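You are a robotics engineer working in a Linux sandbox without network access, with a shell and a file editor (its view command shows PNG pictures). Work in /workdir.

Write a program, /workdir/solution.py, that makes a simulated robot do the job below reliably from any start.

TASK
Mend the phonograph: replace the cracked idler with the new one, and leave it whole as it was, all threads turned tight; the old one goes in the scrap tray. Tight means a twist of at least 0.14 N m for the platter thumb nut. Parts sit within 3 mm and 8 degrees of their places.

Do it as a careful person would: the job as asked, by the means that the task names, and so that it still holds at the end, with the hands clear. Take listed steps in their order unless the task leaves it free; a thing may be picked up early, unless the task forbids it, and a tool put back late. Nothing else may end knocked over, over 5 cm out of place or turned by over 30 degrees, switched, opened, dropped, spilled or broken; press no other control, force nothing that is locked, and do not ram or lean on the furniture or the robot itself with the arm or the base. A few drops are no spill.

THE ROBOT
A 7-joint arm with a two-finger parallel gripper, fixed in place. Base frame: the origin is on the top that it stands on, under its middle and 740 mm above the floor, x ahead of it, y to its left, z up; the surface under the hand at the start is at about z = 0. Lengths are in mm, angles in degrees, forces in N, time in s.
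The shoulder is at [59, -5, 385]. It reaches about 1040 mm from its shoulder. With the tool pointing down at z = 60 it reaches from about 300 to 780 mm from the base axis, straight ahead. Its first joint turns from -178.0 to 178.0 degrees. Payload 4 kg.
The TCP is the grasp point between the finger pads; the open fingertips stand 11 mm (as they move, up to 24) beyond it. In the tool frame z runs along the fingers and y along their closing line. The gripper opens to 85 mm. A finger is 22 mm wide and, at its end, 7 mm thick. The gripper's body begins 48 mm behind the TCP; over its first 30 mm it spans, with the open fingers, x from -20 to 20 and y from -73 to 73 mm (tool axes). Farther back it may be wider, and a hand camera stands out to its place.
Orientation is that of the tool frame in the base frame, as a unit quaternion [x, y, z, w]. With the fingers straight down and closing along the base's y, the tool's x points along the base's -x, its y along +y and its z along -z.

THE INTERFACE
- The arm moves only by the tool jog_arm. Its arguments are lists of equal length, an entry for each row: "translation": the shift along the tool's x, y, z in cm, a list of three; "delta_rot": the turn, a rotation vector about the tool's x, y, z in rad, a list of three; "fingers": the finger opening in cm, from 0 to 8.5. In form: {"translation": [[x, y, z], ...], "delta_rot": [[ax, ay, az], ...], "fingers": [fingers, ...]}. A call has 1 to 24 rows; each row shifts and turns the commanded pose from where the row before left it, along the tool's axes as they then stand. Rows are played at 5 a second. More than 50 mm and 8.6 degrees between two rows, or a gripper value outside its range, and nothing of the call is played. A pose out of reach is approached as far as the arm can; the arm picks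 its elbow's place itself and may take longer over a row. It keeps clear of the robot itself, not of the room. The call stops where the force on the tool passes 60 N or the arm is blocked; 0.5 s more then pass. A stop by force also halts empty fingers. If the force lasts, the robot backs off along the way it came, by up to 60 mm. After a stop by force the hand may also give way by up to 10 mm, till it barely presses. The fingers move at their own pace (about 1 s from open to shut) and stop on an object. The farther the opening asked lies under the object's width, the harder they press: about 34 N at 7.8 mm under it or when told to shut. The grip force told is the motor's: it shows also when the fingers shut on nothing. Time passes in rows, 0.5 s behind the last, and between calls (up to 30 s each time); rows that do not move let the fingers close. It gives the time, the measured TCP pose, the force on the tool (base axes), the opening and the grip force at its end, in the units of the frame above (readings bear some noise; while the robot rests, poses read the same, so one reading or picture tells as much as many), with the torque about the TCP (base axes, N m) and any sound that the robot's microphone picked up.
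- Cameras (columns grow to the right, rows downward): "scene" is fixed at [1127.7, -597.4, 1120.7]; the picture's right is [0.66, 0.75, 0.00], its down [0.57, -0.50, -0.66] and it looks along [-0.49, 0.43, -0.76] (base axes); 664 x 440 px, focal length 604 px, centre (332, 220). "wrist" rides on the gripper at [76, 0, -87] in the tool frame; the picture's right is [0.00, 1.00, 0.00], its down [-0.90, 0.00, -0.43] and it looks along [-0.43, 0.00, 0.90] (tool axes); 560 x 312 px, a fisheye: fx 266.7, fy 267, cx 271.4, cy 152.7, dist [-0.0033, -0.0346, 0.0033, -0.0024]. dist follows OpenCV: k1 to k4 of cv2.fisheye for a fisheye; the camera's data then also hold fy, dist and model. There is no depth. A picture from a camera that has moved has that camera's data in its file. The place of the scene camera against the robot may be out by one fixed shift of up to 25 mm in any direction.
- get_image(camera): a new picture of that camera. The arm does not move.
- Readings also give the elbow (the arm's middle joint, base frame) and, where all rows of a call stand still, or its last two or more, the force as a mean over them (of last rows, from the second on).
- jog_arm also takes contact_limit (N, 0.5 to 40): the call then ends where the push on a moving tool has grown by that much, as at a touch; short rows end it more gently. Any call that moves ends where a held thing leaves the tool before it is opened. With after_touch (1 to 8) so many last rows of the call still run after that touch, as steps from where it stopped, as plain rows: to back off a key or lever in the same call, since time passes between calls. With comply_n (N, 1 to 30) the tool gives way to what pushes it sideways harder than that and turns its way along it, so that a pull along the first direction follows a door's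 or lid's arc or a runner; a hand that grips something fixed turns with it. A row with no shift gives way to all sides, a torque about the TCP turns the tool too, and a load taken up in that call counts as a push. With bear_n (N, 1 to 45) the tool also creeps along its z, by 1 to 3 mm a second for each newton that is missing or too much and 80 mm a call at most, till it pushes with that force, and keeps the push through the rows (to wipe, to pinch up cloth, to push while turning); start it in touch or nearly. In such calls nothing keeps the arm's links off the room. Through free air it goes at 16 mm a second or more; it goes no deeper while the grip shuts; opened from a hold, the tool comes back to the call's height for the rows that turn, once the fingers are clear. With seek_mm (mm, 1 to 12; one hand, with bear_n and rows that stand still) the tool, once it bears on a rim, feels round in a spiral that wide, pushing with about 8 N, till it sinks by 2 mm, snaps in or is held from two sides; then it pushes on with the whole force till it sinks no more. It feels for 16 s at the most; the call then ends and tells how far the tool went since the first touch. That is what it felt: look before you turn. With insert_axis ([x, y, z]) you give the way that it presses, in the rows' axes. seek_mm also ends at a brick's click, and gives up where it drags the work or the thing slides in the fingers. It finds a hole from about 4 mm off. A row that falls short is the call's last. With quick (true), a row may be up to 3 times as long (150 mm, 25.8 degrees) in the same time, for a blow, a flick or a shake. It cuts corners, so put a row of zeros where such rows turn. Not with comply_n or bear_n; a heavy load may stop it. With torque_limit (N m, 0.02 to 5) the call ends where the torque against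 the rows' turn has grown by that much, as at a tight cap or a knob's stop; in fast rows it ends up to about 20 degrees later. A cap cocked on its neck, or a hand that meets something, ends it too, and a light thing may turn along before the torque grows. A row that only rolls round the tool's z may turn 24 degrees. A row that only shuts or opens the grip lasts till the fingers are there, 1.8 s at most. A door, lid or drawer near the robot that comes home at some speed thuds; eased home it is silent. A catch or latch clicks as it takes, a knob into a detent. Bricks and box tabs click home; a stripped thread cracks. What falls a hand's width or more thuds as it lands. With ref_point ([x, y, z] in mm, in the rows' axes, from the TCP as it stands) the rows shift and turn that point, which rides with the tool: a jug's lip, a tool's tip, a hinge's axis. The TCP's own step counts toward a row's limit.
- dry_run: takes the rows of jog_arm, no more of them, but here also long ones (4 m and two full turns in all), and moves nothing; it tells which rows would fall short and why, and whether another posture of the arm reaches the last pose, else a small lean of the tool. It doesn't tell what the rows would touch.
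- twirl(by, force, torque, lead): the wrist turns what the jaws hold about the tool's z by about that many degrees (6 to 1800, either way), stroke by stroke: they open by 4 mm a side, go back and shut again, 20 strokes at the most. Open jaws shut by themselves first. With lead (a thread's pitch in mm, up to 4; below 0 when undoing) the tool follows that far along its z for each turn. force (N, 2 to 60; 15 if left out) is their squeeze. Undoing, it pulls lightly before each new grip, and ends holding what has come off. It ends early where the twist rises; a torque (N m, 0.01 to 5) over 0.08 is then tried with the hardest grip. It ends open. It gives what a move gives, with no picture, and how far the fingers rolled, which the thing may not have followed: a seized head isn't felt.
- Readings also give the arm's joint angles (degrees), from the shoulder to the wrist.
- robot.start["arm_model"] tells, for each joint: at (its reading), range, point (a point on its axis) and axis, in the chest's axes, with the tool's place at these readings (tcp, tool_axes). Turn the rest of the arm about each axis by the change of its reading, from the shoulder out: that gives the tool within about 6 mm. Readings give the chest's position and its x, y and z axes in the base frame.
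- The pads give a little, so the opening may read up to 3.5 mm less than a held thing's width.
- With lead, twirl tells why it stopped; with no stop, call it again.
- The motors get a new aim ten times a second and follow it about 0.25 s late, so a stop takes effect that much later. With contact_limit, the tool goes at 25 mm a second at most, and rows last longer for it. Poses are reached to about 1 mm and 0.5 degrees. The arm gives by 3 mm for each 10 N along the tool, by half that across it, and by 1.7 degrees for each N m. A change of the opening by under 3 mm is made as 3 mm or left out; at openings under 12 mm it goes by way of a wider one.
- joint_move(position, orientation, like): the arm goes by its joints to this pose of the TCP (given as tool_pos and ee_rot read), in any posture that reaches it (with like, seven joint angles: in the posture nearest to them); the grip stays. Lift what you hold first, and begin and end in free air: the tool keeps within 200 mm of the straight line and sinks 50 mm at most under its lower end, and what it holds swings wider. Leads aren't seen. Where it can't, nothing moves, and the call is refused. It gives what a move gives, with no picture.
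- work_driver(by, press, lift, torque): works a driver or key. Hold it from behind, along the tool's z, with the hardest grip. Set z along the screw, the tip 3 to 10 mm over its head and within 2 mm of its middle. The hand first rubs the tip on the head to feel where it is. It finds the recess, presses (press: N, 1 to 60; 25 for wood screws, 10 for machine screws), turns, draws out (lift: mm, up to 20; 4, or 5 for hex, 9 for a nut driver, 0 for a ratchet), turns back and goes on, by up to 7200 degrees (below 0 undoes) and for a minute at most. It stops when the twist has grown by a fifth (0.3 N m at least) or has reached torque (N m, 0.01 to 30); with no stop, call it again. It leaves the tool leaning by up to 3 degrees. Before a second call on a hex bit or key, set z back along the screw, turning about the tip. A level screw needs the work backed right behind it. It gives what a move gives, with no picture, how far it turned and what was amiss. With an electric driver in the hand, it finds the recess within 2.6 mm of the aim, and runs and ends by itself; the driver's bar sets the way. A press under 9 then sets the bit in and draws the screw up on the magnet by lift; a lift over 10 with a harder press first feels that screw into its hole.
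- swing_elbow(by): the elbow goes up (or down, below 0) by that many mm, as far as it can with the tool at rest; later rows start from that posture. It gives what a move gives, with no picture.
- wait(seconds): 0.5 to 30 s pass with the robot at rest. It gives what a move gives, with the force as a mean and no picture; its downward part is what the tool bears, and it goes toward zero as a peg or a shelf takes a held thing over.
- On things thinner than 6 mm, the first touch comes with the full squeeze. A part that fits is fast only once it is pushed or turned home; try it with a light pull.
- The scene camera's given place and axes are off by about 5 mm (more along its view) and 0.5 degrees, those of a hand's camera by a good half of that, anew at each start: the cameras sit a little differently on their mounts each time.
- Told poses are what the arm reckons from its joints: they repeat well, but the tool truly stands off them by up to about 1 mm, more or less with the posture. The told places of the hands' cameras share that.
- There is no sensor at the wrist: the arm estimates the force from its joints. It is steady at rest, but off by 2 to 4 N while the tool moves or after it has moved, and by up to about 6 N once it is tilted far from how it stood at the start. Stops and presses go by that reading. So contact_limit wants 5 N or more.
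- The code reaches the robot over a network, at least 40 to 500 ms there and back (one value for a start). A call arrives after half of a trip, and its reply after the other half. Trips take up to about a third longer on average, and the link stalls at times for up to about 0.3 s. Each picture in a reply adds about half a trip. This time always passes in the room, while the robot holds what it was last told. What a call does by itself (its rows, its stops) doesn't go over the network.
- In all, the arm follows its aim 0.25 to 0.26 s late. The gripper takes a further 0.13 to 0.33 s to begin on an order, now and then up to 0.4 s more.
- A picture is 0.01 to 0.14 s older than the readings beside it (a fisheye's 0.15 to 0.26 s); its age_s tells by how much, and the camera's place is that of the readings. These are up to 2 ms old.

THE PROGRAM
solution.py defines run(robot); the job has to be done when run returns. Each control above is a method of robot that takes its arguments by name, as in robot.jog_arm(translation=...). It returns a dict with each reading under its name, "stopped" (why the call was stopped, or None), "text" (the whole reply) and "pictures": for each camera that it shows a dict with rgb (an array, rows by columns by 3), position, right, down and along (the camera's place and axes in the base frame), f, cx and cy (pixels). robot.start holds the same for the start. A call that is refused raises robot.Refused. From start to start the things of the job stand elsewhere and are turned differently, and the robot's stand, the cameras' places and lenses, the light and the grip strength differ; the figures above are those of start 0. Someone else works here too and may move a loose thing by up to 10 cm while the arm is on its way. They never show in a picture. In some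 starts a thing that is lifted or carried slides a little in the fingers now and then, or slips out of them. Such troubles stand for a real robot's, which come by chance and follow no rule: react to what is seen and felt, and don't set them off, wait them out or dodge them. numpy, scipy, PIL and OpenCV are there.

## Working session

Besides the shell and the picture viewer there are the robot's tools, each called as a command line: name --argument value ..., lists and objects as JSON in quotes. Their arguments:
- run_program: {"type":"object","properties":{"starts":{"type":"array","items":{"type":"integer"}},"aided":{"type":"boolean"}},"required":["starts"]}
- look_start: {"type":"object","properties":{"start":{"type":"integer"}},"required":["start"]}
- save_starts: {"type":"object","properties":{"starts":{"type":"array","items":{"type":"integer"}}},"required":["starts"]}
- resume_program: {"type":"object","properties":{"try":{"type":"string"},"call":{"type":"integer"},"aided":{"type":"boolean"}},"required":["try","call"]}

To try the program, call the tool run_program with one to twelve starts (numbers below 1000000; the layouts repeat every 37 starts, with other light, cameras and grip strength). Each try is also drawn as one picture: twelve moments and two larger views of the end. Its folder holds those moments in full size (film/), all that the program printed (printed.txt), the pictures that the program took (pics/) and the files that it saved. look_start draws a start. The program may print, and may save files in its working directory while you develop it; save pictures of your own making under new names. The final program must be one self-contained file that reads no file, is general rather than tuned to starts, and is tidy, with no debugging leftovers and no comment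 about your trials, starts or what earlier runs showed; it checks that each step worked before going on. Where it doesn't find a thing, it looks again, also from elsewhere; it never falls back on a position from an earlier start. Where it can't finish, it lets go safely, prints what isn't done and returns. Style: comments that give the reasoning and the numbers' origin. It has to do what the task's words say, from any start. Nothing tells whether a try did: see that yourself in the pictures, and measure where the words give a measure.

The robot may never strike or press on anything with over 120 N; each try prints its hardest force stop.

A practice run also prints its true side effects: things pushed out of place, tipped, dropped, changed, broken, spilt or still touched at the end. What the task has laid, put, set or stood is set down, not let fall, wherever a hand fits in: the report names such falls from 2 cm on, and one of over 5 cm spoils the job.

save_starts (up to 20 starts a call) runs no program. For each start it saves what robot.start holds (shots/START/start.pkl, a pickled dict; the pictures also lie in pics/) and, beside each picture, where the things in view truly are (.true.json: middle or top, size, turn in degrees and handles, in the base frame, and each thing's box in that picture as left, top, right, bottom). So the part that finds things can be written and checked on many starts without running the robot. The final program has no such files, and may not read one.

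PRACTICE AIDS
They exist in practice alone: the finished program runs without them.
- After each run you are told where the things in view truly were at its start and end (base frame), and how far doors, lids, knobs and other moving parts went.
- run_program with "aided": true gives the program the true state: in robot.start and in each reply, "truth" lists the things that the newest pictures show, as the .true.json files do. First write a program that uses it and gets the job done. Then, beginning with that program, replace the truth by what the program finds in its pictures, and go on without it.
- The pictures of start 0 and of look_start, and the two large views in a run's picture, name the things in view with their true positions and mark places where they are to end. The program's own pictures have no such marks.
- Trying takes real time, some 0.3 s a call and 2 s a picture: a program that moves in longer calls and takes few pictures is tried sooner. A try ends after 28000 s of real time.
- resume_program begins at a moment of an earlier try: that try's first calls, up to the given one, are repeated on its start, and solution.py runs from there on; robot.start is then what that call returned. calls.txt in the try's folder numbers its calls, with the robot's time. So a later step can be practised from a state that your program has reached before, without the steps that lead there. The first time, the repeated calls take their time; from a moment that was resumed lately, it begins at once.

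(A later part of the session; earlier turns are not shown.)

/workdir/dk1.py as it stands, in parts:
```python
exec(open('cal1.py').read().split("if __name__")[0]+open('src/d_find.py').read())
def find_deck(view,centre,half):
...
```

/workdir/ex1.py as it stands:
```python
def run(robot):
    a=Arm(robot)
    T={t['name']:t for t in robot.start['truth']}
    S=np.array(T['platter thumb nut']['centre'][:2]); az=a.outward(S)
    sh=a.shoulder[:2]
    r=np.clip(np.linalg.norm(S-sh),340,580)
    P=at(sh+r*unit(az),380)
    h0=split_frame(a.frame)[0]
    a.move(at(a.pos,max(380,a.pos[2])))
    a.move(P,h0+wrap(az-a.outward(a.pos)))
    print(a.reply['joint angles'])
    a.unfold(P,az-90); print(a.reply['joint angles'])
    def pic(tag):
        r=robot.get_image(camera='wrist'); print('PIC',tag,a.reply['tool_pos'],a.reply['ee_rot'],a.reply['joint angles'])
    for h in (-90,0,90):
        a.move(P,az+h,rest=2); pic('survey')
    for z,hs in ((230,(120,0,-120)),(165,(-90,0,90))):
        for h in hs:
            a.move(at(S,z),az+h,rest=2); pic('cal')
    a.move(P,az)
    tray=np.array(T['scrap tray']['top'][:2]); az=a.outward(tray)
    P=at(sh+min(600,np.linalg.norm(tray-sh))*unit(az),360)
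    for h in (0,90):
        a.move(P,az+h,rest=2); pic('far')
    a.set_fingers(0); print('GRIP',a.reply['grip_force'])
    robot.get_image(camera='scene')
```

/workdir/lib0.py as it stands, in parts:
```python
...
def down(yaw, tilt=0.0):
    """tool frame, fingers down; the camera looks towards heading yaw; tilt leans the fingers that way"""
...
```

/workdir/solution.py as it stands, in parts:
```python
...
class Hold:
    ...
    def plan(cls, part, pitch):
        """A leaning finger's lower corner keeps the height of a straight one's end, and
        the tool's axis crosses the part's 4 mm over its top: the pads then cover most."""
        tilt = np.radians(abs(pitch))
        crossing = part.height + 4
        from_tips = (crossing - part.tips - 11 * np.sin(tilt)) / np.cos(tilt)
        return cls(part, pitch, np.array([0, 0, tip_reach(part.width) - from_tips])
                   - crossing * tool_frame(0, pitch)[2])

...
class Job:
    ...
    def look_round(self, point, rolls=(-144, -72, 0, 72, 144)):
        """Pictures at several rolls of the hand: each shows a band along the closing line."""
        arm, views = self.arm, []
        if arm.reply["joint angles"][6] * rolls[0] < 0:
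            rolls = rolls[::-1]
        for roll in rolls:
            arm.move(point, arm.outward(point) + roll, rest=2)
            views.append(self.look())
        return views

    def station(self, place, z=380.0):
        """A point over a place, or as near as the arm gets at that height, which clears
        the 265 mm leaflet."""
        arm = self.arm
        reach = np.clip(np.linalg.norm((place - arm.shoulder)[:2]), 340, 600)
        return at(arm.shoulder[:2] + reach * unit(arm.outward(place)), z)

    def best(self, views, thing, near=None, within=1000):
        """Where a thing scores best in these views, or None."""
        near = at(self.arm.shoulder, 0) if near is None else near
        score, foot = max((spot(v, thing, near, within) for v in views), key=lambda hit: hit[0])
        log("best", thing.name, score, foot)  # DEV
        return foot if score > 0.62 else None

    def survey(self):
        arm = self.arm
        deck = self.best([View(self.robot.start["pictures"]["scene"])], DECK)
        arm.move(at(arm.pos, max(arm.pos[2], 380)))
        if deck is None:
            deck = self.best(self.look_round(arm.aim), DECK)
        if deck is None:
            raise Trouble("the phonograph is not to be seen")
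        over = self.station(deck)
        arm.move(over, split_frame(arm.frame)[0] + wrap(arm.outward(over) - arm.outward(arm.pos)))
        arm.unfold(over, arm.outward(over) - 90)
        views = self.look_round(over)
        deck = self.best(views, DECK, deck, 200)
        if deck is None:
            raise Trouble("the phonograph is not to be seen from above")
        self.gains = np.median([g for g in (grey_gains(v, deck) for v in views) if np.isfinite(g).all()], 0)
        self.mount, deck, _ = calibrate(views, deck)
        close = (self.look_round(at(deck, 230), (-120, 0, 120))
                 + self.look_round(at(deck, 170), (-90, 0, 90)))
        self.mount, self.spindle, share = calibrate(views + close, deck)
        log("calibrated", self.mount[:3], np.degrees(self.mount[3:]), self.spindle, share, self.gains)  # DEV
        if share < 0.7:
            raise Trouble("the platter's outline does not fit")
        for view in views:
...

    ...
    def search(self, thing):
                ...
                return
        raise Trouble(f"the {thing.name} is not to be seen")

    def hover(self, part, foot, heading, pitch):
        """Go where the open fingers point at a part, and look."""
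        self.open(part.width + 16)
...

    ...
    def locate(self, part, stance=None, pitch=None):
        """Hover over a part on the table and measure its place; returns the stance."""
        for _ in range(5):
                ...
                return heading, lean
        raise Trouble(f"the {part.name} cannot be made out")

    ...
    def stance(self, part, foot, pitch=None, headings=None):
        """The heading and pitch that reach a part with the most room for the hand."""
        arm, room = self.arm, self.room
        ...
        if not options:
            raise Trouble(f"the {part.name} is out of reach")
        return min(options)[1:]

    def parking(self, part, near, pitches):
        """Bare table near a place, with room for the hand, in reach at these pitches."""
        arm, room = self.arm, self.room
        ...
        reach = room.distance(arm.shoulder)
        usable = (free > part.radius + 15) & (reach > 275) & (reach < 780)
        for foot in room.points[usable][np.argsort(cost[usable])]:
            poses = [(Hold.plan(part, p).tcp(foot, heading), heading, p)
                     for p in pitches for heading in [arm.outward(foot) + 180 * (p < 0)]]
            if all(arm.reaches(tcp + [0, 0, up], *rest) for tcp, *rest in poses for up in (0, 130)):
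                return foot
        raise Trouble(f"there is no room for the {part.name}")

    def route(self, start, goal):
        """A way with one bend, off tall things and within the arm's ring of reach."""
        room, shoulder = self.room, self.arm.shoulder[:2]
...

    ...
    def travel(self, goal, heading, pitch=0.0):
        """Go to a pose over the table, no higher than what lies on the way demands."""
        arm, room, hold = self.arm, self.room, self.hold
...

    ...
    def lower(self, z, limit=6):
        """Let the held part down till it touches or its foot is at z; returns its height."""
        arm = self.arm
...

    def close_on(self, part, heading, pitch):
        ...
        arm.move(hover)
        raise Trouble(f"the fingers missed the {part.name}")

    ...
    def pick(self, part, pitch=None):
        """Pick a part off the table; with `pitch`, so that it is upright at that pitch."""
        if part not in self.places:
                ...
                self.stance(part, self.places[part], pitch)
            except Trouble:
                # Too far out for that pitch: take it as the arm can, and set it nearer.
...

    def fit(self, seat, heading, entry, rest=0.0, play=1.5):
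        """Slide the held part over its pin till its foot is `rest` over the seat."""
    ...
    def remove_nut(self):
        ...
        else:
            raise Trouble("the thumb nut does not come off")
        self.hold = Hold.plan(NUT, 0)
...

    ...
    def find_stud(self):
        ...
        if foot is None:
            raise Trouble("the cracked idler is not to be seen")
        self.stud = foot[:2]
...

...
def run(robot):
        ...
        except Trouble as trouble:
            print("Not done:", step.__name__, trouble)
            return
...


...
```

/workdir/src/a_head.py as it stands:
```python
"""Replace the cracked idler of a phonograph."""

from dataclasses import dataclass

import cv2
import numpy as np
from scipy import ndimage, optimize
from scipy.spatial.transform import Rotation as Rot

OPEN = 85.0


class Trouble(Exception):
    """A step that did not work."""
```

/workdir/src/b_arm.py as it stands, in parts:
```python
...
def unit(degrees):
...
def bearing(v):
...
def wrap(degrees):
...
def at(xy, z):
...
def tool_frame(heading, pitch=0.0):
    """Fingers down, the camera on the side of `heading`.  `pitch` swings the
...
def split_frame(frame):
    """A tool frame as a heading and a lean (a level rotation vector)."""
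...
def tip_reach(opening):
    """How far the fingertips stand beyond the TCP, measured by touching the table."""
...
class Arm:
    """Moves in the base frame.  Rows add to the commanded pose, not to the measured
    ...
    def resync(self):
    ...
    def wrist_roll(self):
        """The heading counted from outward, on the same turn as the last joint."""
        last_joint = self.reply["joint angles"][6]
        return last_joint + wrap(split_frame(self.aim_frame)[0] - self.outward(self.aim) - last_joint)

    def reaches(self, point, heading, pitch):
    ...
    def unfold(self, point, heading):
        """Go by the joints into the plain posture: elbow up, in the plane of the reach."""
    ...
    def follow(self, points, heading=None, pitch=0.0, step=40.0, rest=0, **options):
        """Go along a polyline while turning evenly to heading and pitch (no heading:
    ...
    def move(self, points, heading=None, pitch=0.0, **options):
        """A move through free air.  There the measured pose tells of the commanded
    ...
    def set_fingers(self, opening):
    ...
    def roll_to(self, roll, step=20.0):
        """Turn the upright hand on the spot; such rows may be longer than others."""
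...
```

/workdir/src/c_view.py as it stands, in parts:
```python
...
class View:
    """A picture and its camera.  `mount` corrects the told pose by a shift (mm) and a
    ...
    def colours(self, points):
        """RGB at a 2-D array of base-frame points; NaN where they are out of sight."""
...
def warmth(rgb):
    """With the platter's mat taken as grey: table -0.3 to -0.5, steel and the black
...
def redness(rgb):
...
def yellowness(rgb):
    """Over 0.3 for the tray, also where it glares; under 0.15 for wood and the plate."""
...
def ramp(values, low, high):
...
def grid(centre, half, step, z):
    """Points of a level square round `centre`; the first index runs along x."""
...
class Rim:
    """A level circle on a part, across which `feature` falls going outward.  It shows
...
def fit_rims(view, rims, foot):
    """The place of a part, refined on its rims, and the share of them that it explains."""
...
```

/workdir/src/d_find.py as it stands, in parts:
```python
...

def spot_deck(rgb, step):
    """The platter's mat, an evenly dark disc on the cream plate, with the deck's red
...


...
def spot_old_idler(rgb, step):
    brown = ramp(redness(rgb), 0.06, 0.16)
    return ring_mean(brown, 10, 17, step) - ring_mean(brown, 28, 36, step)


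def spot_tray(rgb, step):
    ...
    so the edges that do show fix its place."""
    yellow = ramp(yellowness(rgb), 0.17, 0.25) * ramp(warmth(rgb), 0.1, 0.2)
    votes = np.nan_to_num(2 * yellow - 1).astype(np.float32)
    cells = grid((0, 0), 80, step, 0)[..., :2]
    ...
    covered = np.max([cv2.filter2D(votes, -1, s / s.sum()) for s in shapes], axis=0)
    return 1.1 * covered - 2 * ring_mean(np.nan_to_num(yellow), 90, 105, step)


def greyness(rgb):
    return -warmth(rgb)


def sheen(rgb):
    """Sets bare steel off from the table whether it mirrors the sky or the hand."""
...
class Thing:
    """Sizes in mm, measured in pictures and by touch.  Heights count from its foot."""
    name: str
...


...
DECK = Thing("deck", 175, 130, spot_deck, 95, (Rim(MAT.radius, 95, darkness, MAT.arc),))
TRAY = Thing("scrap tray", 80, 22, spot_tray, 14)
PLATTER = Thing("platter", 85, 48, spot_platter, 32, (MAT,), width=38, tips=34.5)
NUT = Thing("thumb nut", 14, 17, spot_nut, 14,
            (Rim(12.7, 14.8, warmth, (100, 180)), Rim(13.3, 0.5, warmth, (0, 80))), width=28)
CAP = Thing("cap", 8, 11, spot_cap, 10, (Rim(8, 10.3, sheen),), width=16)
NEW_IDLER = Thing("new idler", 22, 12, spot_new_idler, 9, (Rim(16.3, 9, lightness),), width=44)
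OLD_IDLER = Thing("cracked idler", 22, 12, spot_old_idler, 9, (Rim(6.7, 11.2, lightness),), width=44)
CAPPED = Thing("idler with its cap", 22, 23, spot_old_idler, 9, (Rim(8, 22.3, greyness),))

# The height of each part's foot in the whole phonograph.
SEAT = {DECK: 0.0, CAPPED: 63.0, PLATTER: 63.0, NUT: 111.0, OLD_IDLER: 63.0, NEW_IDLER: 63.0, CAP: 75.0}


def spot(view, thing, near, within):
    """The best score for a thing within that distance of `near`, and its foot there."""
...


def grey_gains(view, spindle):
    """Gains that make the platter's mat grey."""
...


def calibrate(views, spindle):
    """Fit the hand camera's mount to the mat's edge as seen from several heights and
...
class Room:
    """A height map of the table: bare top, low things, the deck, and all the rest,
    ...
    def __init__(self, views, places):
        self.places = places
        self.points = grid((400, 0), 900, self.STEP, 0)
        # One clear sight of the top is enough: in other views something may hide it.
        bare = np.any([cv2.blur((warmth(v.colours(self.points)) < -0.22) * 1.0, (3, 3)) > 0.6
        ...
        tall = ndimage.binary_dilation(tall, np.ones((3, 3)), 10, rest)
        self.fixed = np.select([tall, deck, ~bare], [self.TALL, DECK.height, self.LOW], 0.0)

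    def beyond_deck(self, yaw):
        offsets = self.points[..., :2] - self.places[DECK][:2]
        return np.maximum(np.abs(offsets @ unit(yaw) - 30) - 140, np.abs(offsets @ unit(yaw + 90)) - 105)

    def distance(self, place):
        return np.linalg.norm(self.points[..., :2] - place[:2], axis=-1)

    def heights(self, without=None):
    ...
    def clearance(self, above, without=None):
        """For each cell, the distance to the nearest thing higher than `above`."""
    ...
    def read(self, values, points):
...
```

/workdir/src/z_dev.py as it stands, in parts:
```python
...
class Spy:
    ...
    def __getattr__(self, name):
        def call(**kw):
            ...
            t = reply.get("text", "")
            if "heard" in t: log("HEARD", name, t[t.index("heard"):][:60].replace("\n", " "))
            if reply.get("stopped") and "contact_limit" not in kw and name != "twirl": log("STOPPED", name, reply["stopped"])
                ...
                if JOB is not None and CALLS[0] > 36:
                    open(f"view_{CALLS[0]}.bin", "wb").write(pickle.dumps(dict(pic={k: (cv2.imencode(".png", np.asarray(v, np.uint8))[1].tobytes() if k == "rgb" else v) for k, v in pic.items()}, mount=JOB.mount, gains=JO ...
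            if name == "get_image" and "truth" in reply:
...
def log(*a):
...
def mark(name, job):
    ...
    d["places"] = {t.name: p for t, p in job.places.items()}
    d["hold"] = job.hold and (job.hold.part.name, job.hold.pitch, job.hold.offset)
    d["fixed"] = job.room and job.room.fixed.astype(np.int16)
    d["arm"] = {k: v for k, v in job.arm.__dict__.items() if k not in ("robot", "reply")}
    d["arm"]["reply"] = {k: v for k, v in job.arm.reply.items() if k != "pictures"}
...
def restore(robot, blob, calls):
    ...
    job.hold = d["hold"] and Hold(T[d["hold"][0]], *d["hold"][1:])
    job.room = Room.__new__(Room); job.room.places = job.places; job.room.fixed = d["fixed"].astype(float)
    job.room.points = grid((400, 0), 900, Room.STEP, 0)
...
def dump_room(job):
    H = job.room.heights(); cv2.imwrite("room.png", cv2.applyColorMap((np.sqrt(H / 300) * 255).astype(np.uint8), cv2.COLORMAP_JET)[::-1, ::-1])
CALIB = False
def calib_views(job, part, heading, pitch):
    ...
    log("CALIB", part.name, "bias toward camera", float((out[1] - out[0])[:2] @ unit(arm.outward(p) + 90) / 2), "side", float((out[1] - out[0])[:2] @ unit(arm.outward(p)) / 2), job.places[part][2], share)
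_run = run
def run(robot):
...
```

View /workdir/v/a.png

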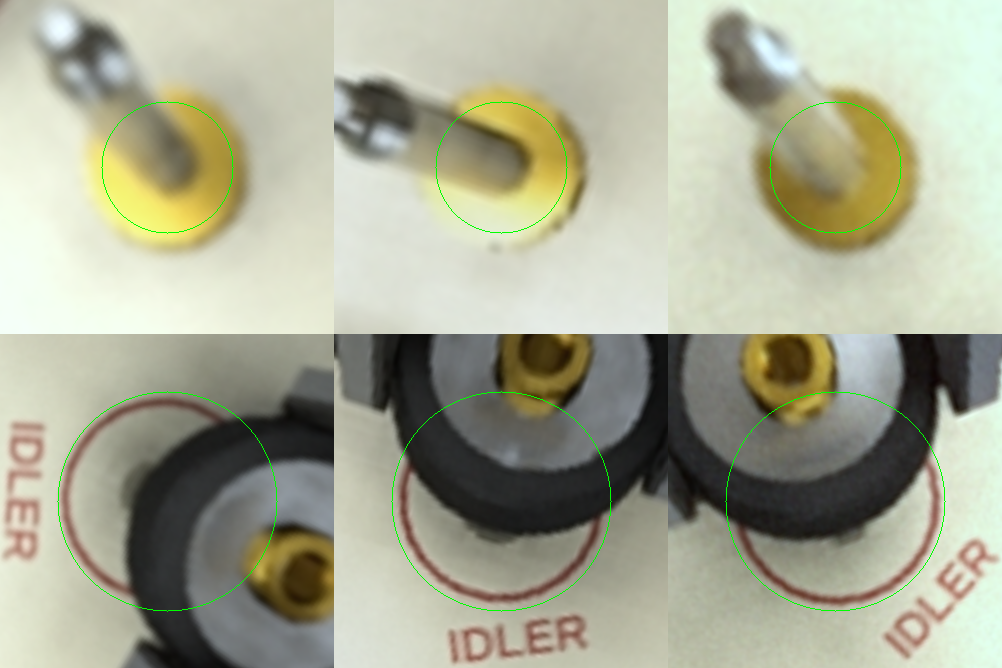

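```bash
cd /workdir && python - <<'EOF'
s=open('src/d_find.py').read()
s=s.replace('''def greyness(rgb):
    return -warmth(rgb)


''','')
s=s[:s.index("CAPPED = ")]+s[s.index("\n# The height of each part's foot"):]
s=s.replace("CAPPED: 63.0, ","")
s=s.replace("(Rim(6.7, 11.2, lightness),)","(Rim(16, 7.9, warmth),)")
s=s.replace('''def spot_deck(''','''def yellow(rgb):
    return ramp(yellowness(rgb), 0.17, 0.25) * ramp(warmth(rgb), 0.1, 0.2)


def spot_deck(''')
s=s.replace('''    yellow = ramp(yellowness(rgb), 0.17, 0.25) * ramp(warmth(rgb), 0.1, 0.2)
    votes = np.nan_to_num(2 * yellow - 1)''','''    votes = np.nan_to_num(2 * yellow(rgb) - 1)''').replace("np.nan_to_num(yellow),","np.nan_to_num(yellow(rgb)),")
s=s.replace("brown = ramp(redness(rgb), 0.06, 0.16)","brown = ramp(redness(rgb), 0.06, 0.16) * (1 - yellow(rgb))")
old=s[s.index("def spot(view"):s.index("def grey_gains")]
new='''def spot(view, thing, near, within, allowed=None):
    """The best score for a thing within that distance of `near`, and its foot there."""
    step = float(np.clip(thing.radius / 12, 1.5, 4))
    points = grid(near, within + thing.radius + 25, step, near[2] + thing.level)
    score = np.nan_to_num(thing.spot(view.colours(points), step))
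    score *= np.linalg.norm(points[..., :2] - near[:2], axis=-1) <= within
    if allowed:
        score *= allowed(points)
    score = ndimage.gaussian_filter(np.maximum(score, 0), 0.7)
    best = np.unravel_index(score.argmax(), score.shape)
    return score[best], at(points[best], near[2])


'''
s=s.replace(old,new)
s=s.replace('''        self.fixed = np.select([tall, deck, ~bare], [self.TALL, DECK.height, self.LOW], 0.0)
''','''        self.fixed = np.select([tall, deck, ~bare], [self.TALL, DECK.height, self.LOW], 0.0)
        self.top = (outside > 5) & ~ndimage.minimum_filter(tall, 5)

    def on_table(self, points):
        return self.read(self.top, points)

    def block(self, place, radius):
        self.fixed = np.maximum(self.fixed, self.LOW * (self.distance(place) < radius))
''')
open('src/d_find.py','w').write(s)
EOF
cat > src/e_job.py <<'EOF'


# ------------------------------------------------------- looking and handling

HOVER = 55.0    # from this far back the camera sees a part clear of the fingers
PITCHES = (0, 4, -4, 8, -8, 12, -12, 16, -16, 20, 25, 30, 35, 40, 45)
# The hand as balls (x, y, z in the tool frame; radius): links, camera, wrist.
HAND = ((0, 55, -35, 20), (0, -55, -35, 20), (75, 0, -85, 55), (0, 0, -150, 55))
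SWEEP = 140.0   # all of these stay within this radius of the tool's axis


@dataclass
class Hold:
    part: Thing
    pitch: float
    offset: np.ndarray          # the part's foot in the tool frame
    seen: np.ndarray = None     # the same as the camera saw it when the fingers had shut

    @classmethod
    def plan(cls, part, pitch):
        """A leaning finger's lower corner keeps the height of a straight one's end, and
        the tool's axis crosses the part's 4 mm over its top: the pads then cover most."""
        tilt = np.radians(abs(pitch))
        crossing = part.height + 4
        from_tips = (crossing - part.tips - 11 * np.sin(tilt)) / np.cos(tilt)
        return cls(part, pitch, np.array([0, 0, tip_reach(part.width) - from_tips])
                   - crossing * tool_frame(0, pitch)[2])

    def tcp(self, foot, heading):
        return foot - tool_frame(heading, self.pitch) @ self.offset


class Handler:
    """Finds things, picks them up, carries them and sets them down."""

    def __init__(self, robot):
        self.robot = robot
        self.arm = Arm(robot)
        self.mount, self.gains = np.zeros(6), np.ones(3)
        self.places = {}        # where each thing's foot was last seen or set
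        self.room = None
        self.stations = []      # points from which the hand camera sees the whole table
        self.hold = None

    # ---- looking

    def look(self):
        arm = self.arm
        arm.reply = self.robot.get_image(camera="wrist")
        return View(arm.reply["pictures"]["wrist"], self.mount, self.gains, (arm.pos, arm.frame, arm.width))

    def look_round(self, point, rolls=(-144, -72, 0, 72, 144)):
        """Pictures at several rolls of the hand: each shows a band along the closing line."""
        arm, views = self.arm, []
        if arm.wrist_roll() * rolls[0] < 0:
            rolls = rolls[::-1]
        for roll in rolls:
            arm.move(point, arm.outward(point) + roll, rest=2)
            views.append(self.look())
        return views

    def station(self, place, z=380.0):
        """A point over a place, or as near as the arm gets at that height, which clears
        the 265 mm leaflet."""
        arm = self.arm
        reach = np.clip(np.linalg.norm((place - arm.shoulder)[:2]), 340, 600)
        return at(arm.shoulder[:2] + reach * unit(arm.outward(place)), z)

    def best(self, views, thing, near=None, within=1000):
        """Where a thing scores best in these views, or None."""
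        near = at(self.arm.shoulder, 0) if near is None else near
        allowed = self.room.on_table if self.room and thing is not DECK and near[2] < 10 else None
        score, foot = max((spot(v, thing, near, within, allowed) for v in views), key=lambda hit: hit[0])
        log("best", thing.name, score, foot)  # DEV
        return foot if score > 0.62 else None

    def search(self, thing):
        """Look for a thing on the table: round its last place, then from the stations."""
        arm, room = self.arm, self.room
        last = self.places.pop(thing, None)
        tries = [(point, None, 1000) for point in self.stations]
        if last is not None:
            # From 230 mm up the cap is still 14 pixels wide.
            reach = room.distance(arm.shoulder)
            free = (room.clearance(DECK.height) > SWEEP) & (reach > 320) & (reach < 700)
            nearest = room.points[free][room.distance(last)[free].argmin()]
            tries.insert(0, (at(nearest, 230), at(last, 0), 300))
        for point, near, within in tries:
            self.travel(point, arm.outward(point) + arm.wrist_roll())
            foot = self.best(self.look_round(point), thing, near, within)
            if foot is not None:
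                self.places[thing] = foot
                return
        raise Trouble(f"the {thing.name} is not to be seen")

    def hover(self, part, foot, heading, pitch):
        """Go where the open fingers point at a part, and look."""
        self.open(part.width + 16)
        self.travel(Hold.plan(part, pitch).tcp(foot, heading) - HOVER * tool_frame(heading, pitch)[:, 2],
                    heading, pitch)
        return self.look()

    def measure(self, view, thing, near):
        """A thing's place by its rims (None: not there), and whether the view was
        straight enough and the fit good enough to work by it."""
        foot, share = fit_rims(view, thing.rims, near)
        if share < 0.8:
            found = self.best([view], thing, near, 110)
            if found is None:
                return None, False
            foot, share = fit_rims(view, thing.rims, found)
        log("measure", thing.name, foot, share, "last", near, "tcp", self.arm.pos, self.arm.reply["joint angles"])  # DEV
        return foot, share > 0.55 and np.linalg.norm(foot - near) < 8

    def locate(self, part, pitch=None):
        """Hover over a part on the table and measure its place; returns the stance."""
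        for _ in range(5):
            if part not in self.places:
                self.search(part)
            last = self.places[part]
            stance = self.stance(part, last, pitch)
            foot, sure = self.measure(self.hover(part, last, *stance), part, last)
            if foot is None:
                self.search(part)
                continue
            self.places[part] = foot
            if sure:
                return stance
        raise Trouble(f"the {part.name} cannot be made out")

    # ---- planning

    def stance(self, part, foot, pitch=None, headings=None):
        """The heading and pitch that reach a part with the most room for the hand."""
        arm, room = self.arm, self.room
        outward = arm.outward(foot)
        span = part.width / 2 + 12
        balls = np.array([(0, span, 15, 10), (0, -span, 15, 10), *HAND], float)
        levels = (0, room.LOW, DECK.height)
        clearances = [room.clearance(level, part) for level in levels]
        options = []
        for heading in outward + np.arange(-135, 136, 15) if headings is None else headings:
            for lean in PITCHES if pitch is None else [pitch]:
                tcp = Hold.plan(part, lean).tcp(foot, heading)
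                if all(arm.reaches(tcp + [0, 0, up], heading, lean) for up in (0, 80)):
                    cost = abs(wrap(heading - outward)) + 15 * abs(lean)
                    for centre, radius in zip(tcp + balls[:, :3] @ tool_frame(heading, lean).T, balls[:, 3]):
                        # A ball minds only what is higher than its underside.
                        level = max(0, np.searchsorted(levels, centre[2] - radius) - 1)
                        cost += 8 * max(0, radius + 20 - room.read(clearances[level], centre))
                    options.append((cost, heading, lean))
                    break
        if not options:
            raise OutOfReach(f"the {part.name} is out of reach")
        return min(options)[1:]

    def parking(self, part, near, pitches):
        """Bare table near a place, with room for the hand, in reach at these pitches."""
        arm, room = self.arm, self.room
        free = room.clearance(0, part)
        cost = (room.distance(near) + 5 * np.maximum(part.radius + 65 - free, 0)
                + 2 * np.maximum(SWEEP + 10 - room.clearance(DECK.height), 0))
        reach = room.distance(arm.shoulder)
        usable = (free > part.radius + 15) & (reach > 275) & (reach < 780)
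        for foot in room.points[usable][np.argsort(cost[usable])]:
            poses = [(Hold.plan(part, p).tcp(foot, heading), heading, p)
                     for p in pitches for heading in [arm.outward(foot) + 135 * (p < 0)]]
            if all(arm.reaches(tcp + [0, 0, up], *rest) for tcp, *rest in poses for up in (0, 130)):
                return foot
        raise Trouble(f"there is no room for the {part.name}")

    def route(self, start, goal):
        """A way with one bend, off tall things and within the arm's ring of reach."""
        room, shoulder = self.room, self.arm.shoulder[:2]
        bends = grid((start + goal) / 2, 240, 20, 0).reshape(-1, 1, 3)[..., :2]
        shares = np.linspace(0, 1, 40)[:, None]
        ways = np.concatenate([start + shares * (bends - start), bends + shares * (goal - bends)], 1)
        reach = np.linalg.norm(ways - shoulder, axis=-1)
        ends = reach[0, [0, -1]]
        tight = (np.maximum(SWEEP - room.read(room.clearance(DECK.height), ways), 0) / 40) ** 2
        beyond = np.maximum(min(275, *ends) - reach, 0) + np.maximum(reach - max(680, *ends), 0)
        steps = np.linalg.norm(np.diff(ways, axis=1), axis=-1)
        cost = (steps * (1 + tight + beyond)[:, 1:]).sum(1) + 0.01 * np.ptp(steps, axis=1)
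        return ways[cost.argmin()]

    # ---- moving

    def open(self, opening):
        if self.arm.fingers != opening:
            self.arm.set_fingers(opening)

    def travel(self, goal, heading, pitch=0.0):
        """Go to a pose over the table, no higher than what lies on the way demands."""
        arm, room, hold = self.arm, self.room, self.hold
        path = [goal]
        if np.linalg.norm((goal - arm.aim)[:2]) > 25:
            way = self.route(arm.aim[:2], goal[:2])
            heights = room.heights(hold and hold.part)
            heights[heights == room.TALL] = 0
            # The fingers or their load pass 20 mm over things, with 30 mm to spare
            # sideways; the links and the camera are wider, but ride higher.
            radius, drop = (hold.part.radius, hold.offset[2]) if hold else (30, 24)
            need = np.max([room.read(ndimage.maximum_filter(heights, int(2 * r / room.STEP) + 1), way) + up
                           for r, up in ((radius + 30, drop + 20), (85, 30), (SWEEP, -20))], axis=0)
            if max(arm.aim[2], goal[2]) > room.TALL:
                need[room.read(room.clearance(DECK.height), way) < 85] = room.TALL + 10
            need = np.minimum(np.maximum.accumulate(need), np.maximum.accumulate(need[::-1])[::-1])
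            path = [*np.c_[way, np.maximum(need, np.linspace(arm.aim[2], goal[2], len(way)))], goal]
        arm.move(path, heading, pitch, step=20 if hold else 30, rest=2)

    def rise(self, by, **options):
        self.arm.move(self.arm.aim + [0, 0, by], **options)

    # ---- holding

    def held_foot(self):
        return self.arm.pos + self.arm.frame @ self.hold.offset

    def holds(self, part):
        return abs(self.arm.width - part.width) < 2.5

    def check_hold(self):
        if not self.holds(self.hold.part):
            raise Trouble(f"the {self.hold.part.name} slipped out of the fingers")

    def seen_in_hand(self):
        foot, share = fit_rims(self.look(), self.hold.part.rims, self.held_foot())
        return self.arm.frame.T @ (foot - self.arm.pos), share

    def check_slide(self):
        """A part that stays put reads the same within 1 mm; a tilt spoils the fit."""
        seen, share = self.seen_in_hand()
        log("in hand", seen - self.hold.seen, share)  # DEV
        if share < 0.55 or np.linalg.norm((seen - self.hold.seen)[:2]) > 1.3:
            raise Trouble(f"the {self.hold.part.name} slid in the fingers")

    def reach_down(self, part, heading, pitch):
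        """From the hover, put the open fingers round the part just measured."""
        if not self.arm.follow(Hold.plan(part, pitch).tcp(self.places[part], heading), step=5, contact_limit=8):
            raise Trouble(f"the fingers met something on their way to the {part.name}")

    def close_on(self, part, heading, pitch):
        arm = self.arm
        self.reach_down(part, heading, pitch)
        arm.set_fingers(0)
        log("grip", part.name, arm.pos, arm.width, arm.force, arm.reply["grip_force"])  # DEV
        if not self.holds(part):
            raise Trouble(f"the fingers missed the {part.name}")
        # Closing centres the part between the pads, or the hand on the part.
        arm.resync()
        self.hold = Hold(part, pitch, arm.frame.T @ (self.places[part] - arm.pos) * [1, 0, 1])
        self.hold.seen = self.seen_in_hand()[0]

    def carry(self, foot, heading):
        self.travel(self.hold.tcp(foot, heading), heading, self.hold.pitch)
        self.check_hold()

    def lower(self, z, limit=6):
        """Let the held part down till it touches or its foot is at z; returns its height."""
        arm = self.arm
        arm.follow(arm.aim + [0, 0, z - self.held_foot()[2]], step=2.5, contact_limit=limit)
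        log("lower", self.hold.part.name, self.held_foot(), arm.force, arm.width, arm.reply["stopped"])  # DEV
        self.check_hold()
        return self.held_foot()[2]

    def let_go(self, z, spare=16):
        """Leave the held part where it is, resting at height z."""
        part = self.hold.part
        self.places[part] = at(self.held_foot(), z)
        self.hold = None
        self.open(part.width + spare)
        self.rise(HOVER)

    def park(self, *pitches):
        """Set the held part on the table, where it can be taken at these pitches too."""
        part, pitch = self.hold.part, self.hold.pitch
        near, before = self.held_foot(), 0
        for _ in range(3):
            foot = self.parking(part, near, (pitch, *pitches))
            self.carry(foot + [0, 0, 25], self.stance(part, foot, pitch)[0])
            touch = self.lower(-5)
            # An early touch is something in the way, unless it comes at the same
            # height elsewhere: then the part hangs lower in the fingers.
            if touch < 8 or abs(touch - before) < 3:
                return self.let_go(0)
            before = touch
            self.room.block(foot, part.radius)
            self.rise(25)
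        raise Trouble(f"no free place takes the {part.name}")

    def pick(self, part, pitch=None):
        """Pick a part off the table; with `pitch`, so that it is upright at that pitch."""
        try:
            stance = self.locate(part, pitch)
        except OutOfReach:
            if pitch is None:
                raise
            # Too far out for that pitch: take it as the arm can, and set it nearer.
            self.pick(part)
            self.park(pitch)
            stance = self.locate(part, pitch)
        self.close_on(part, *stance)
        self.rise(25, step=10)
        self.check_hold()


# -------------------------------------------------------------------- the job

STROKE = 280.0  # degrees of the nut for each grip; the last joint has 350
THREAD = 6.0    # the nut runs six turns of 1 mm from where its thread catches
TIGHT = 0.14    # N m, from the task


class Job(Handler):
    def __init__(self, robot):
        super().__init__(robot)
        self.spindle = self.stud = self.stud_stance = None

    def survey(self):
        """Find the phonograph, calibrate the hand camera on it, and map the table."""
        arm = self.arm
        self.room = None
        deck = self.best([View(self.robot.start["pictures"]["scene"])], DECK)
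        arm.move(at(arm.pos, max(arm.pos[2], 380)))
        if deck is None:
            deck = self.best(self.look_round(arm.aim), DECK)
        if deck is None:
            raise Trouble("the phonograph is not to be seen")
        over = self.station(deck)
        arm.move(over, split_frame(arm.frame)[0] + wrap(arm.outward(over) - arm.outward(arm.pos)))
        arm.unfold(over, arm.outward(over) - 90)
        views = self.look_round(over)
        deck = self.best(views, DECK, deck, 200)
        if deck is None:
            raise Trouble("the phonograph is not to be seen from above")
        self.gains = np.median([g for g in (grey_gains(v, deck) for v in views) if np.isfinite(g).all()], 0)
        self.mount, deck, _ = calibrate(views, deck)
        close = (self.look_round(at(deck, 230), (-120, 0, 120))
                 + self.look_round(at(deck, 170), (-90, 0, 90)))
        self.mount, self.spindle, share = calibrate(views + close, deck)
        log("calibrated", self.mount[:3], np.degrees(self.mount[3:]), self.spindle, share, self.gains)  # DEV
        if share < 0.7:
            raise Trouble("the platter's outline does not fit")
        for view in views:
            view.gains = self.gains
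        for thing in (DECK, PLATTER, NUT):
            self.places[thing] = self.seat(thing)

        # The table runs on beyond what this station shows: look again from its other end.
        room = Room(views, self.places)
        reach = room.distance(arm.shoulder)
        ends = (650, 900) if room.read(reach, self.spindle) < 500 else (200, 450)
        other = self.station(room.points[(room.fixed == 0) & (reach > ends[0]) & (reach < ends[1])].mean(0))
        arm.move(at(arm.aim, 310))
        views += self.look_round(other)
        self.stations = [over, other]
        for thing in (TRAY, NEW_IDLER):
            foot = self.best(views, thing)
            if foot is not None:
                self.places[thing] = foot
            self.room = Room(views, self.places)
        dump_room(self)  # DEV

    # ---- parts on their pins

    def seat(self, part):
        return at(self.spindle if part in (DECK, PLATTER, NUT) else self.stud, SEAT[part])

    def seated(self, part):
        return part in self.places and self.places[part][2] > Room.LOW

    def seat_stance(self, part):
        return (self.arm.outward(self.spindle), 0) if part in (PLATTER, NUT) else self.stud_stance

    def sight_seat(self, part):
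        """Hover over a part's seat and measure its pin anew on the wheel that is on it."""
        wheel = DECK if part in (PLATTER, NUT) else OLD_IDLER if self.seated(OLD_IDLER) else NEW_IDLER
        near = self.seat(wheel)
        for _ in range(3):
            foot, sure = self.measure(self.hover(part, at(near, SEAT[part]), *self.seat_stance(part)), wheel, near)
            if sure:
                setattr(self, "spindle" if wheel is DECK else "stud", foot[:2])
                return
            near = near if foot is None else foot
        raise Trouble(f"the seat of the {part.name} cannot be made out")

    def strain(self, way, done):
        """Pull (1) or push (-1) along a pin till `done` or 48 N.  The arm bends aside
        under such a load, by 0.15 mm for each newton; that is taken out step by step."""
        arm = self.arm
        rest, z = arm.force, arm.pos[2]
        for _ in range(30):
            load = arm.force - rest
            if abs(load[2]) > 48:
                break
            arm.follow(arm.aim + at(0.15 * load, 1.5 * way))
            log("strain", arm.pos, arm.force, arm.width)  # DEV
            if done(arm.pos[2] - z):
                return True
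        return False

    def feel_top(self, xy, z, heading, pitch):
        """Touch a top expected at z with the shut fingertips; returns its height."""
        arm = self.arm
        self.open(0)
        tips = tip_reach(0) * tool_frame(heading, pitch)[:, 2]
        arm.move(at(xy, z + 12) - tips, heading, pitch, rest=1)
        arm.follow(arm.aim - [0, 0, 17], step=2, contact_limit=6)
        log("top", arm.pos + tips, arm.force, arm.reply["stopped"])  # DEV
        return (arm.pos + tips)[2]

    def take_off(self, part):
        """Take a part off its pin."""
        self.sight_seat(part)
        self.places[part] = self.seat(part)
        if part is NUT:
            self.unscrew()
        else:
            self.close_on(part, *self.seat_stance(part))
        if part is CAP and not self.strain(1, lambda moved: moved > 3):
            raise Trouble("the cap does not come off")
        self.lift_clear()

    def lift_clear(self):
        """Straight up till the held part's foot is 12 mm over the top of its pin."""
        part = self.hold.part
        self.rise(max(SEAT[part] + ON_TOP[part] + 12 - self.held_foot()[2], 0), step=5)
        self.check_hold()

    def put_on(self, part, rest, play, roll=0):
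        """Fetch a part and slide it over its pin till its foot is `rest` over the seat."""
        arm = self.arm
        if self.seated(part):
            self.clear_away(part)
        heading, pitch = self.seat_stance(part)
        heading += roll
        self.pick(part, pitch)
        seat = self.seat(part)
        self.carry(seat + [0, 0, ON_TOP[part] + 8], heading)
        # The bare steel cap does not stand out against the idler; its snap tells later.
        if part is not CAP:
            self.check_slide()
        mark("fit " + part.name, self)  # DEV
        arm.move(self.hold.tcp(seat + [0, 0, ON_TOP[part] + 5], heading), rest=1)
        goal = seat[2] + rest
        # Where it stops short, circle with about 5 N on it, wider each time.
        for radius in (0.7, 1.4, 2.2, 3.0, None):
            z = self.lower(goal - 3, 8)
            if z < goal + play:
                return
            if radius:
                circle = [at(seat[:2] + radius * unit(a), z - 1.7) for a in range(0, 405, 45)]
                arm.follow([self.hold.tcp(p, heading) for p in circle], step=0.6)
        raise Trouble(f"the {part.name} does not go on")

    # ---- the thumb nut

    def stroke(self, turn, height):
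        """Take the nut afresh at that height over its seat and turn it by that many
        degrees, anticlockwise if positive."""
        arm = self.arm
        self.open(NUT.width + 10)
        arm.roll_to(-turn / 2)
        heading = arm.outward(self.spindle) - turn / 2
        arm.move(Hold.plan(NUT, 0).tcp(self.seat(NUT) + [0, 0, height], heading), heading)
        arm.set_fingers(0)
        if not self.holds(NUT):
            raise Trouble("the fingers missed the thumb nut")
        arm.roll_to(turn / 2)
        log("stroke", arm.pos, arm.force, arm.twist, arm.width, arm.reply["grip_force"], arm.reply["time_s"])  # DEV

    def comes_away(self):
        """Try the nut with a light pull.  The arm's own give is under 3 mm at that."""
        arm = self.arm
        low, before = arm.aim, arm.pos[2]
        arm.follow(low + [0, 0, 12], step=1.5, contact_limit=7)
        if arm.pos[2] - before > 7:
            return True
        arm.move(low)
        return False

    def unscrew(self):
        self.reach_down(NUT, *self.seat_stance(NUT))
        for count in range(1, 15):
            self.stroke(STROKE, min(count * STROKE / 360, THREAD))
            if self.comes_away():
                self.hold = Hold.plan(NUT, 0)
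                return
        raise Trouble("the thumb nut does not come off")

    def twist_held(self):
        """The twist that the nut stands while the fingers slip round it.  The reading
        ripples by 0.15 N m every 23 degrees of roll, so it is averaged over two ripples
        and set against the same rolls with open fingers."""
        arm, means = self.arm, []
        for opening in (NUT.width + 10, 0):
            self.open(NUT.width + 10)
            arm.roll_to(28)
            self.open(opening)
            readings = []
            for roll in np.linspace(23, -19.2, 12):
                arm.roll_to(roll)
                readings.append(arm.twist)
            means.append(np.mean(readings))
            log("twists", np.array(readings))  # DEV
        log("twist held", means[1] - means[0])  # DEV
        return means[1] - means[0]

    # ---- the steps; each may be begun again after a trouble

    def clear_away(self, part):
        if self.seated(part):
            self.take_off(part)
            if part is NUT:
                # The platter is hardest to find room for, so its place is kept free.
                self.room.kept = self.parking(PLATTER, self.spindle, [0])
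            self.park()
            self.room.kept = None
        self.locate(part)

    def find_stud(self):
        point = at(self.spindle, 200)
        self.travel(point, self.arm.outward(point))
        foot = self.best(self.look_round(point, (-45, 45)), OLD_IDLER, at(self.spindle, SEAT[OLD_IDLER]), 85)
        if foot is None:
            raise Trouble("the cracked idler is not to be seen")
        self.stud = foot[:2]
        self.places[OLD_IDLER], self.places[CAP] = self.seat(OLD_IDLER), self.seat(CAP)
        # The fingers close across the line to the spindle, clear of it and of the motor's shaft.
        inward = bearing(self.spindle - self.stud) + 10
        self.stud_stance = self.stance(OLD_IDLER, foot, headings=(inward, inward + 180))
        log("stud", self.stud, self.stud_stance)  # DEV

    def scrapped(self):
        """Its middle can lie 25 to 43 mm from the tray's, by the direction."""
        return (TRAY in self.places and OLD_IDLER in self.places
                and np.linalg.norm((self.places[OLD_IDLER] - self.places[TRAY])[:2]) < 45)

    def scrap_old_idler(self):
        if TRAY not in self.places:
            self.search(TRAY)
        if self.scrapped():
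            return
        if self.seated(OLD_IDLER):
            self.take_off(OLD_IDLER)
        else:
            self.pick(OLD_IDLER)
        for _ in range(3):
            tray = self.places[TRAY]
            heading, pitch = self.stance(OLD_IDLER, at(tray, 4))
            # A lean of 16 degrees leaves the idler's middle 6 mm to settle.
            if abs(pitch - self.hold.pitch) > 16:
                self.park(pitch)
                self.pick(OLD_IDLER, pitch)
            self.hold.pitch = pitch
            # From a little way back the held idler does not hide the tray.
            self.carry(at(tray[:2] - 35 * unit(heading), 100), heading)
            self.places[TRAY] = self.sight_tray()
            if np.linalg.norm(self.places[TRAY] - tray) < 20:
                break
        self.carry(at(self.places[TRAY], 32), heading)
        # The tray's floor is 4 mm over the table, its rim 22.
        if not 1.5 < self.lower(-2) < 16:
            raise Trouble("the cracked idler does not meet the tray's floor")
        self.let_go(0, spare=9)
        self.rise(50, rest=2)
        self.places[TRAY] = self.sight_tray()
        if not self.scrapped():
            raise Trouble("the cracked idler is not in the tray")

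    def sight_tray(self):
        foot = self.best([self.look()], TRAY, self.places[TRAY], 130)
        if foot is None:
            del self.places[TRAY]
            raise Trouble("the scrap tray has gone from its place")
        return foot

    def fit_new_idler(self):
        # Off centre it hangs 11 mm high, far more than it can have slid unseen.
        self.put_on(NEW_IDLER, rest=0, play=5)
        self.let_go(SEAT[NEW_IDLER])
        stud = self.stud
        self.sight_seat(NEW_IDLER)
        # Seen at a slant, an idler that sits high seems shifted by half its height.
        if np.linalg.norm(self.stud - stud) > 3:
            self.stud = stud
            raise Trouble("the new idler is not down on its stud")

    def fit_cap(self):
        arm = self.arm
        self.put_on(CAP, rest=1.5, play=3)
        self.let_go(SEAT[CAP])
        # The fingertips press it home: the pads alone hold only some 20 N along them.
        top = SEAT[CAP] + CAP.height
        loose = self.feel_top(self.stud, top, *self.stud_stance)
        over = arm.aim + [0, 0, 6]
        snapped = self.strain(-1, lambda moved: "snap" in arm.reply["text"])
        arm.move(over)
        home = self.feel_top(self.stud, top, *self.stud_stance)
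        self.rise(HOVER)
        self.look()  # DEV
        if not snapped or home > top + 3:
            raise Trouble("the cap does not snap home")

    def fit_platter(self):
        # Off centre it jams 14 mm high or more.
        self.put_on(PLATTER, rest=0, play=7)
        self.let_go(SEAT[PLATTER])
        self.sight_seat(NUT)

    def start_nut(self):
        arm = self.arm
        self.put_on(NUT, rest=THREAD + 0.5, play=2.5, roll=STROKE / 2 - 5)
        self.rise(-1)
        arm.roll_to(-STROKE / 2)
        if self.comes_away():
            raise Trouble("the thumb nut's thread does not catch")
        self.places[NUT], self.hold = self.seat(NUT), None
        self.open(NUT.width + 10)

    def tighten_nut(self):
        """Run the nut down till the fingers slip on it, at about 0.25 N m."""
        arm = self.arm
        height = THREAD - STROKE / 360
        for _ in range(12):
            height -= STROKE / 360
            self.stroke(-STROKE, max(height, 0))
            if height < 0 and self.twist_held() > TIGHT:
                break
        else:
            raise Trouble("the thumb nut does not get tight")
        self.open(NUT.width + 10)
        self.rise(25)
        top = SEAT[NUT] + NUT.height
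        felt = self.feel_top(self.spindle, top, split_frame(arm.frame)[0], 0)
        self.rise(HOVER)
        if felt > top + 2:
            raise Trouble("the thumb nut is tight before it is down")

    # ---- troubles

    def free_hand(self):
        """After a trouble: set down what is still held, or find what was lost."""
        arm, hold = self.arm, self.hold
        arm.resync()
        if hold and self.holds(hold.part):
            self.rise(25, step=5) if self.held_foot()[2] < 50 else self.lift_clear()
            return self.park()
        foot = hold and self.held_foot()
        self.hold = None
        self.open(min(arm.width + 16, OPEN))
        self.rise(np.clip(200 - arm.aim[2], 0, HOVER))
        if hold:
            self.places[hold.part] = at(foot, 0)
            try:
                self.search(hold.part)
            except Trouble:
                # Not on the table: lost right over its pin, it has slid back onto it.
                if np.linalg.norm((foot - self.seat(hold.part))[:2]) > 10:
                    raise
                self.places[hold.part] = self.seat(hold.part)

    def perform(self, step):
        for attempt in range(7):
            try:
                if attempt:
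                    self.free_hand()
                step()
                return True
            except Trouble as trouble:
                print("Trouble:", trouble)
                log("TROUBLE", trouble); mark("trouble", self); self.look()  # DEV
        return False

    def withdraw(self):
        """Leave the hand empty, open and well over everything."""
        for _ in range(3):
            try:
                if self.hold:
                    self.free_hand()
                self.open(min(self.arm.width + 16, OPEN))
                self.rise(np.clip(250 - self.arm.aim[2], 0, 120))
                return self.open(OPEN)
            except Trouble as trouble:
                print("Trouble:", trouble)


def run(robot):
    job = Job(robot)
    steps = [("look over the table", job.survey),
             ("take off the thumb nut", lambda: job.clear_away(NUT)),
             ("take off the platter", lambda: job.clear_away(PLATTER)),
             ("find the cracked idler", job.find_stud),
             ("take off the cap", lambda: job.clear_away(CAP)),
             ("scrap the cracked idler", job.scrap_old_idler),
             ("fit the new idler", job.fit_new_idler),
             ("fit the cap", job.fit_cap),
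             ("fit the platter", job.fit_platter),
             ("start the thumb nut", job.start_nut),
             ("tighten the thumb nut", job.tighten_nut)]
    while steps:
        mark(steps[0][0], job)  # DEV
        if not job.perform(steps[0][1]):
            break
        steps.pop(0)
    job.withdraw()
    job.look()  # DEV
    print("Not done: " + ", ".join(name for name, _ in steps) if steps else "The phonograph is mended.")
EOF
python - <<'EOF'
s=open('/workdir/src/a_head.py').read()
s+='''

class OutOfReach(Trouble):
    pass
'''
open('/workdir/src/a_head.py','w').write(s)
s=open('/workdir/src/d_find.py').read()
s=s.replace('''CAP: 75.0}
''','''CAP: 75.0}
# How much higher it stands when it is set on top of its pin.
ON_TOP = {PLATTER: 55.5, NUT: 11.0, OLD_IDLER: 19.5, NEW_IDLER: 19.5, CAP: 8.0}
''')
s=s.replace('''        self.places = places
''','''        self.places = places
        self.kept = None    # a place kept free for the platter
''')
open('/workdir/src/d_find.py','w').write(s)
s=open('/workdir/src/e_job.py').read()
s=s.replace('''        usable = (free > part.radius + 15) & (reach > 275) & (reach < 780)
''','''        usable = (free > part.radius + 15) & (reach > 275) & (reach < 780)
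        if part is NUT:
            # The platter is hardest to find room for, so its place is kept free.
            cost += 5 * np.maximum(PLATTER.radius + 80 - room.distance(self.parking(PLATTER, near, [0])), 0)
''')
s=s.replace('''            if part is NUT:
                # The platter is hardest to find room for, so its place is kept free.
                self.room.kept = self.parking(PLATTER, self.spindle, [0])
            self.park()
            self.room.kept = None
''','''            self.park()
''')
open('/workdir/src/e_job.py','w').write(s)
s=open('/workdir/src/d_find.py').read()
s=s.replace('''        self.kept = None    # a place kept free for the platter
''','')
open('/workdir/src/d_find.py','w').write(s)
s=open('/workdir/src/z_dev.py').read()
s=s.replace('''    d["fixed"] = job.room and job.room.fixed.astype(np.int16)
''','''    d["fixed"] = job.room and job.room.fixed.astype(np.int16); d["top"] = job.room and job.room.top
''').replace("job.hold.pitch, job.hold.offset)\n    d[\"fixed\"]","job.hold.pitch, job.hold.offset, job.hold.seen)\n    d[\"fixed\"]")
s=s.replace('job.room.fixed = d["fixed"].astype(float)','job.room.fixed = d["fixed"].astype(float); job.room.top = d.get("top", job.room.fixed < 100)')
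s=s.replace("hand=(JOB.arm.pos, JOB.arm.frame, JOB.arm.width)","hand=(np.array(reply['tool_pos']), Rot.from_quat(reply['ee_rot']).as_matrix(), reply['grip_width'])")
s=s[:s.index("CALIB = False")]+s[s.index("_run = run"):]
s=s.replace('log("HEARD", name, t[t.index("heard"):][:60]','log("HEARD", name, t[t.index("heard"):][:40]')
open('/workdir/src/z_dev.py','w').write(s)
EOF
cd /workdir; cat > exp.py <<'EOF'
def experiment(job):
    job.places[OLD_IDLER]=at(job.places[TRAY],0)
    for step in (job.fit_cap, job.fit_platter, job.start_nut, job.tighten_nut):
        mark(step.__name__, job); print(step.__name__, job.perform(step))
    job.withdraw(); job.look()
EOF
ls runs/019_start10/state*; python build.py resume 019_start10 195 exp.py
```

```text
runs/019_start10/state_0.bin
runs/019_start10/state_105.bin
runs/019_start10/state_119.bin
runs/019_start10/state_148.bin
runs/019_start10/state_179.bin
runs/019_start10/state_190.bin
runs/019_start10/state_195.bin
runs/019_start10/state_205.bin
runs/019_start10/state_223.bin
runs/019_start10/state_36.bin
```

resume_program --try "019_start10" --call 195 --aided true

```text
start 10: the program ran to its end; ended at 442 s after 3 calls; force stops 0; side effects: none; picture: runs/020_start10/film.png
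truly, at the start (base frame, mm): phonograph deck middle [712.0, -11.0, 61.0], turned 138.0 degrees; new idler middle [341.0, 183.0, 6.0], turned -93.0 degrees; phonograph platter middle [734.0, -31.0, 87.0], turned 138.0 degrees; platter thumb nut middle [734.0, -31.0, 120.0], turned 138.0 degrees; scrap tray top [403.0, 21.0, 4.0], turned 2.0 degrees; phonograph leaflet middle [477.0, -316.0, 133.0], turned -176.0 degrees; scrap tray middle [403.0, 21.0, 11.0], turned 2.0 degrees
truly, at the end (base frame, mm): phonograph deck middle [712.0, -11.0, 61.0], turned 137.0 degrees; new idler middle [790.0, -19.0, 69.0], turned -29.0 degrees; phonograph platter middle [520.0, -114.0, 24.0], turned 126.0 degrees; idler cap middle [784.0, 145.0, 6.0], turned 158.0 degrees; platter thumb nut middle [536.0, 115.0, 9.0], turned -160.0 degrees; cracked idler middle [398.0, 37.0, 10.0], turned 33.0 degrees; scrap tray top [402.0, 23.0, 4.0], turned 3.0 degrees; scrap tray middle [402.0, 23.0, 11.0], turned 3.0 degrees
EXC r t, p in JOB.places.items()})))
                                                                                                                                                                                                                                    ~~~~~^^^^^^^^^^^^
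KeyError: 'tool_pos'
```

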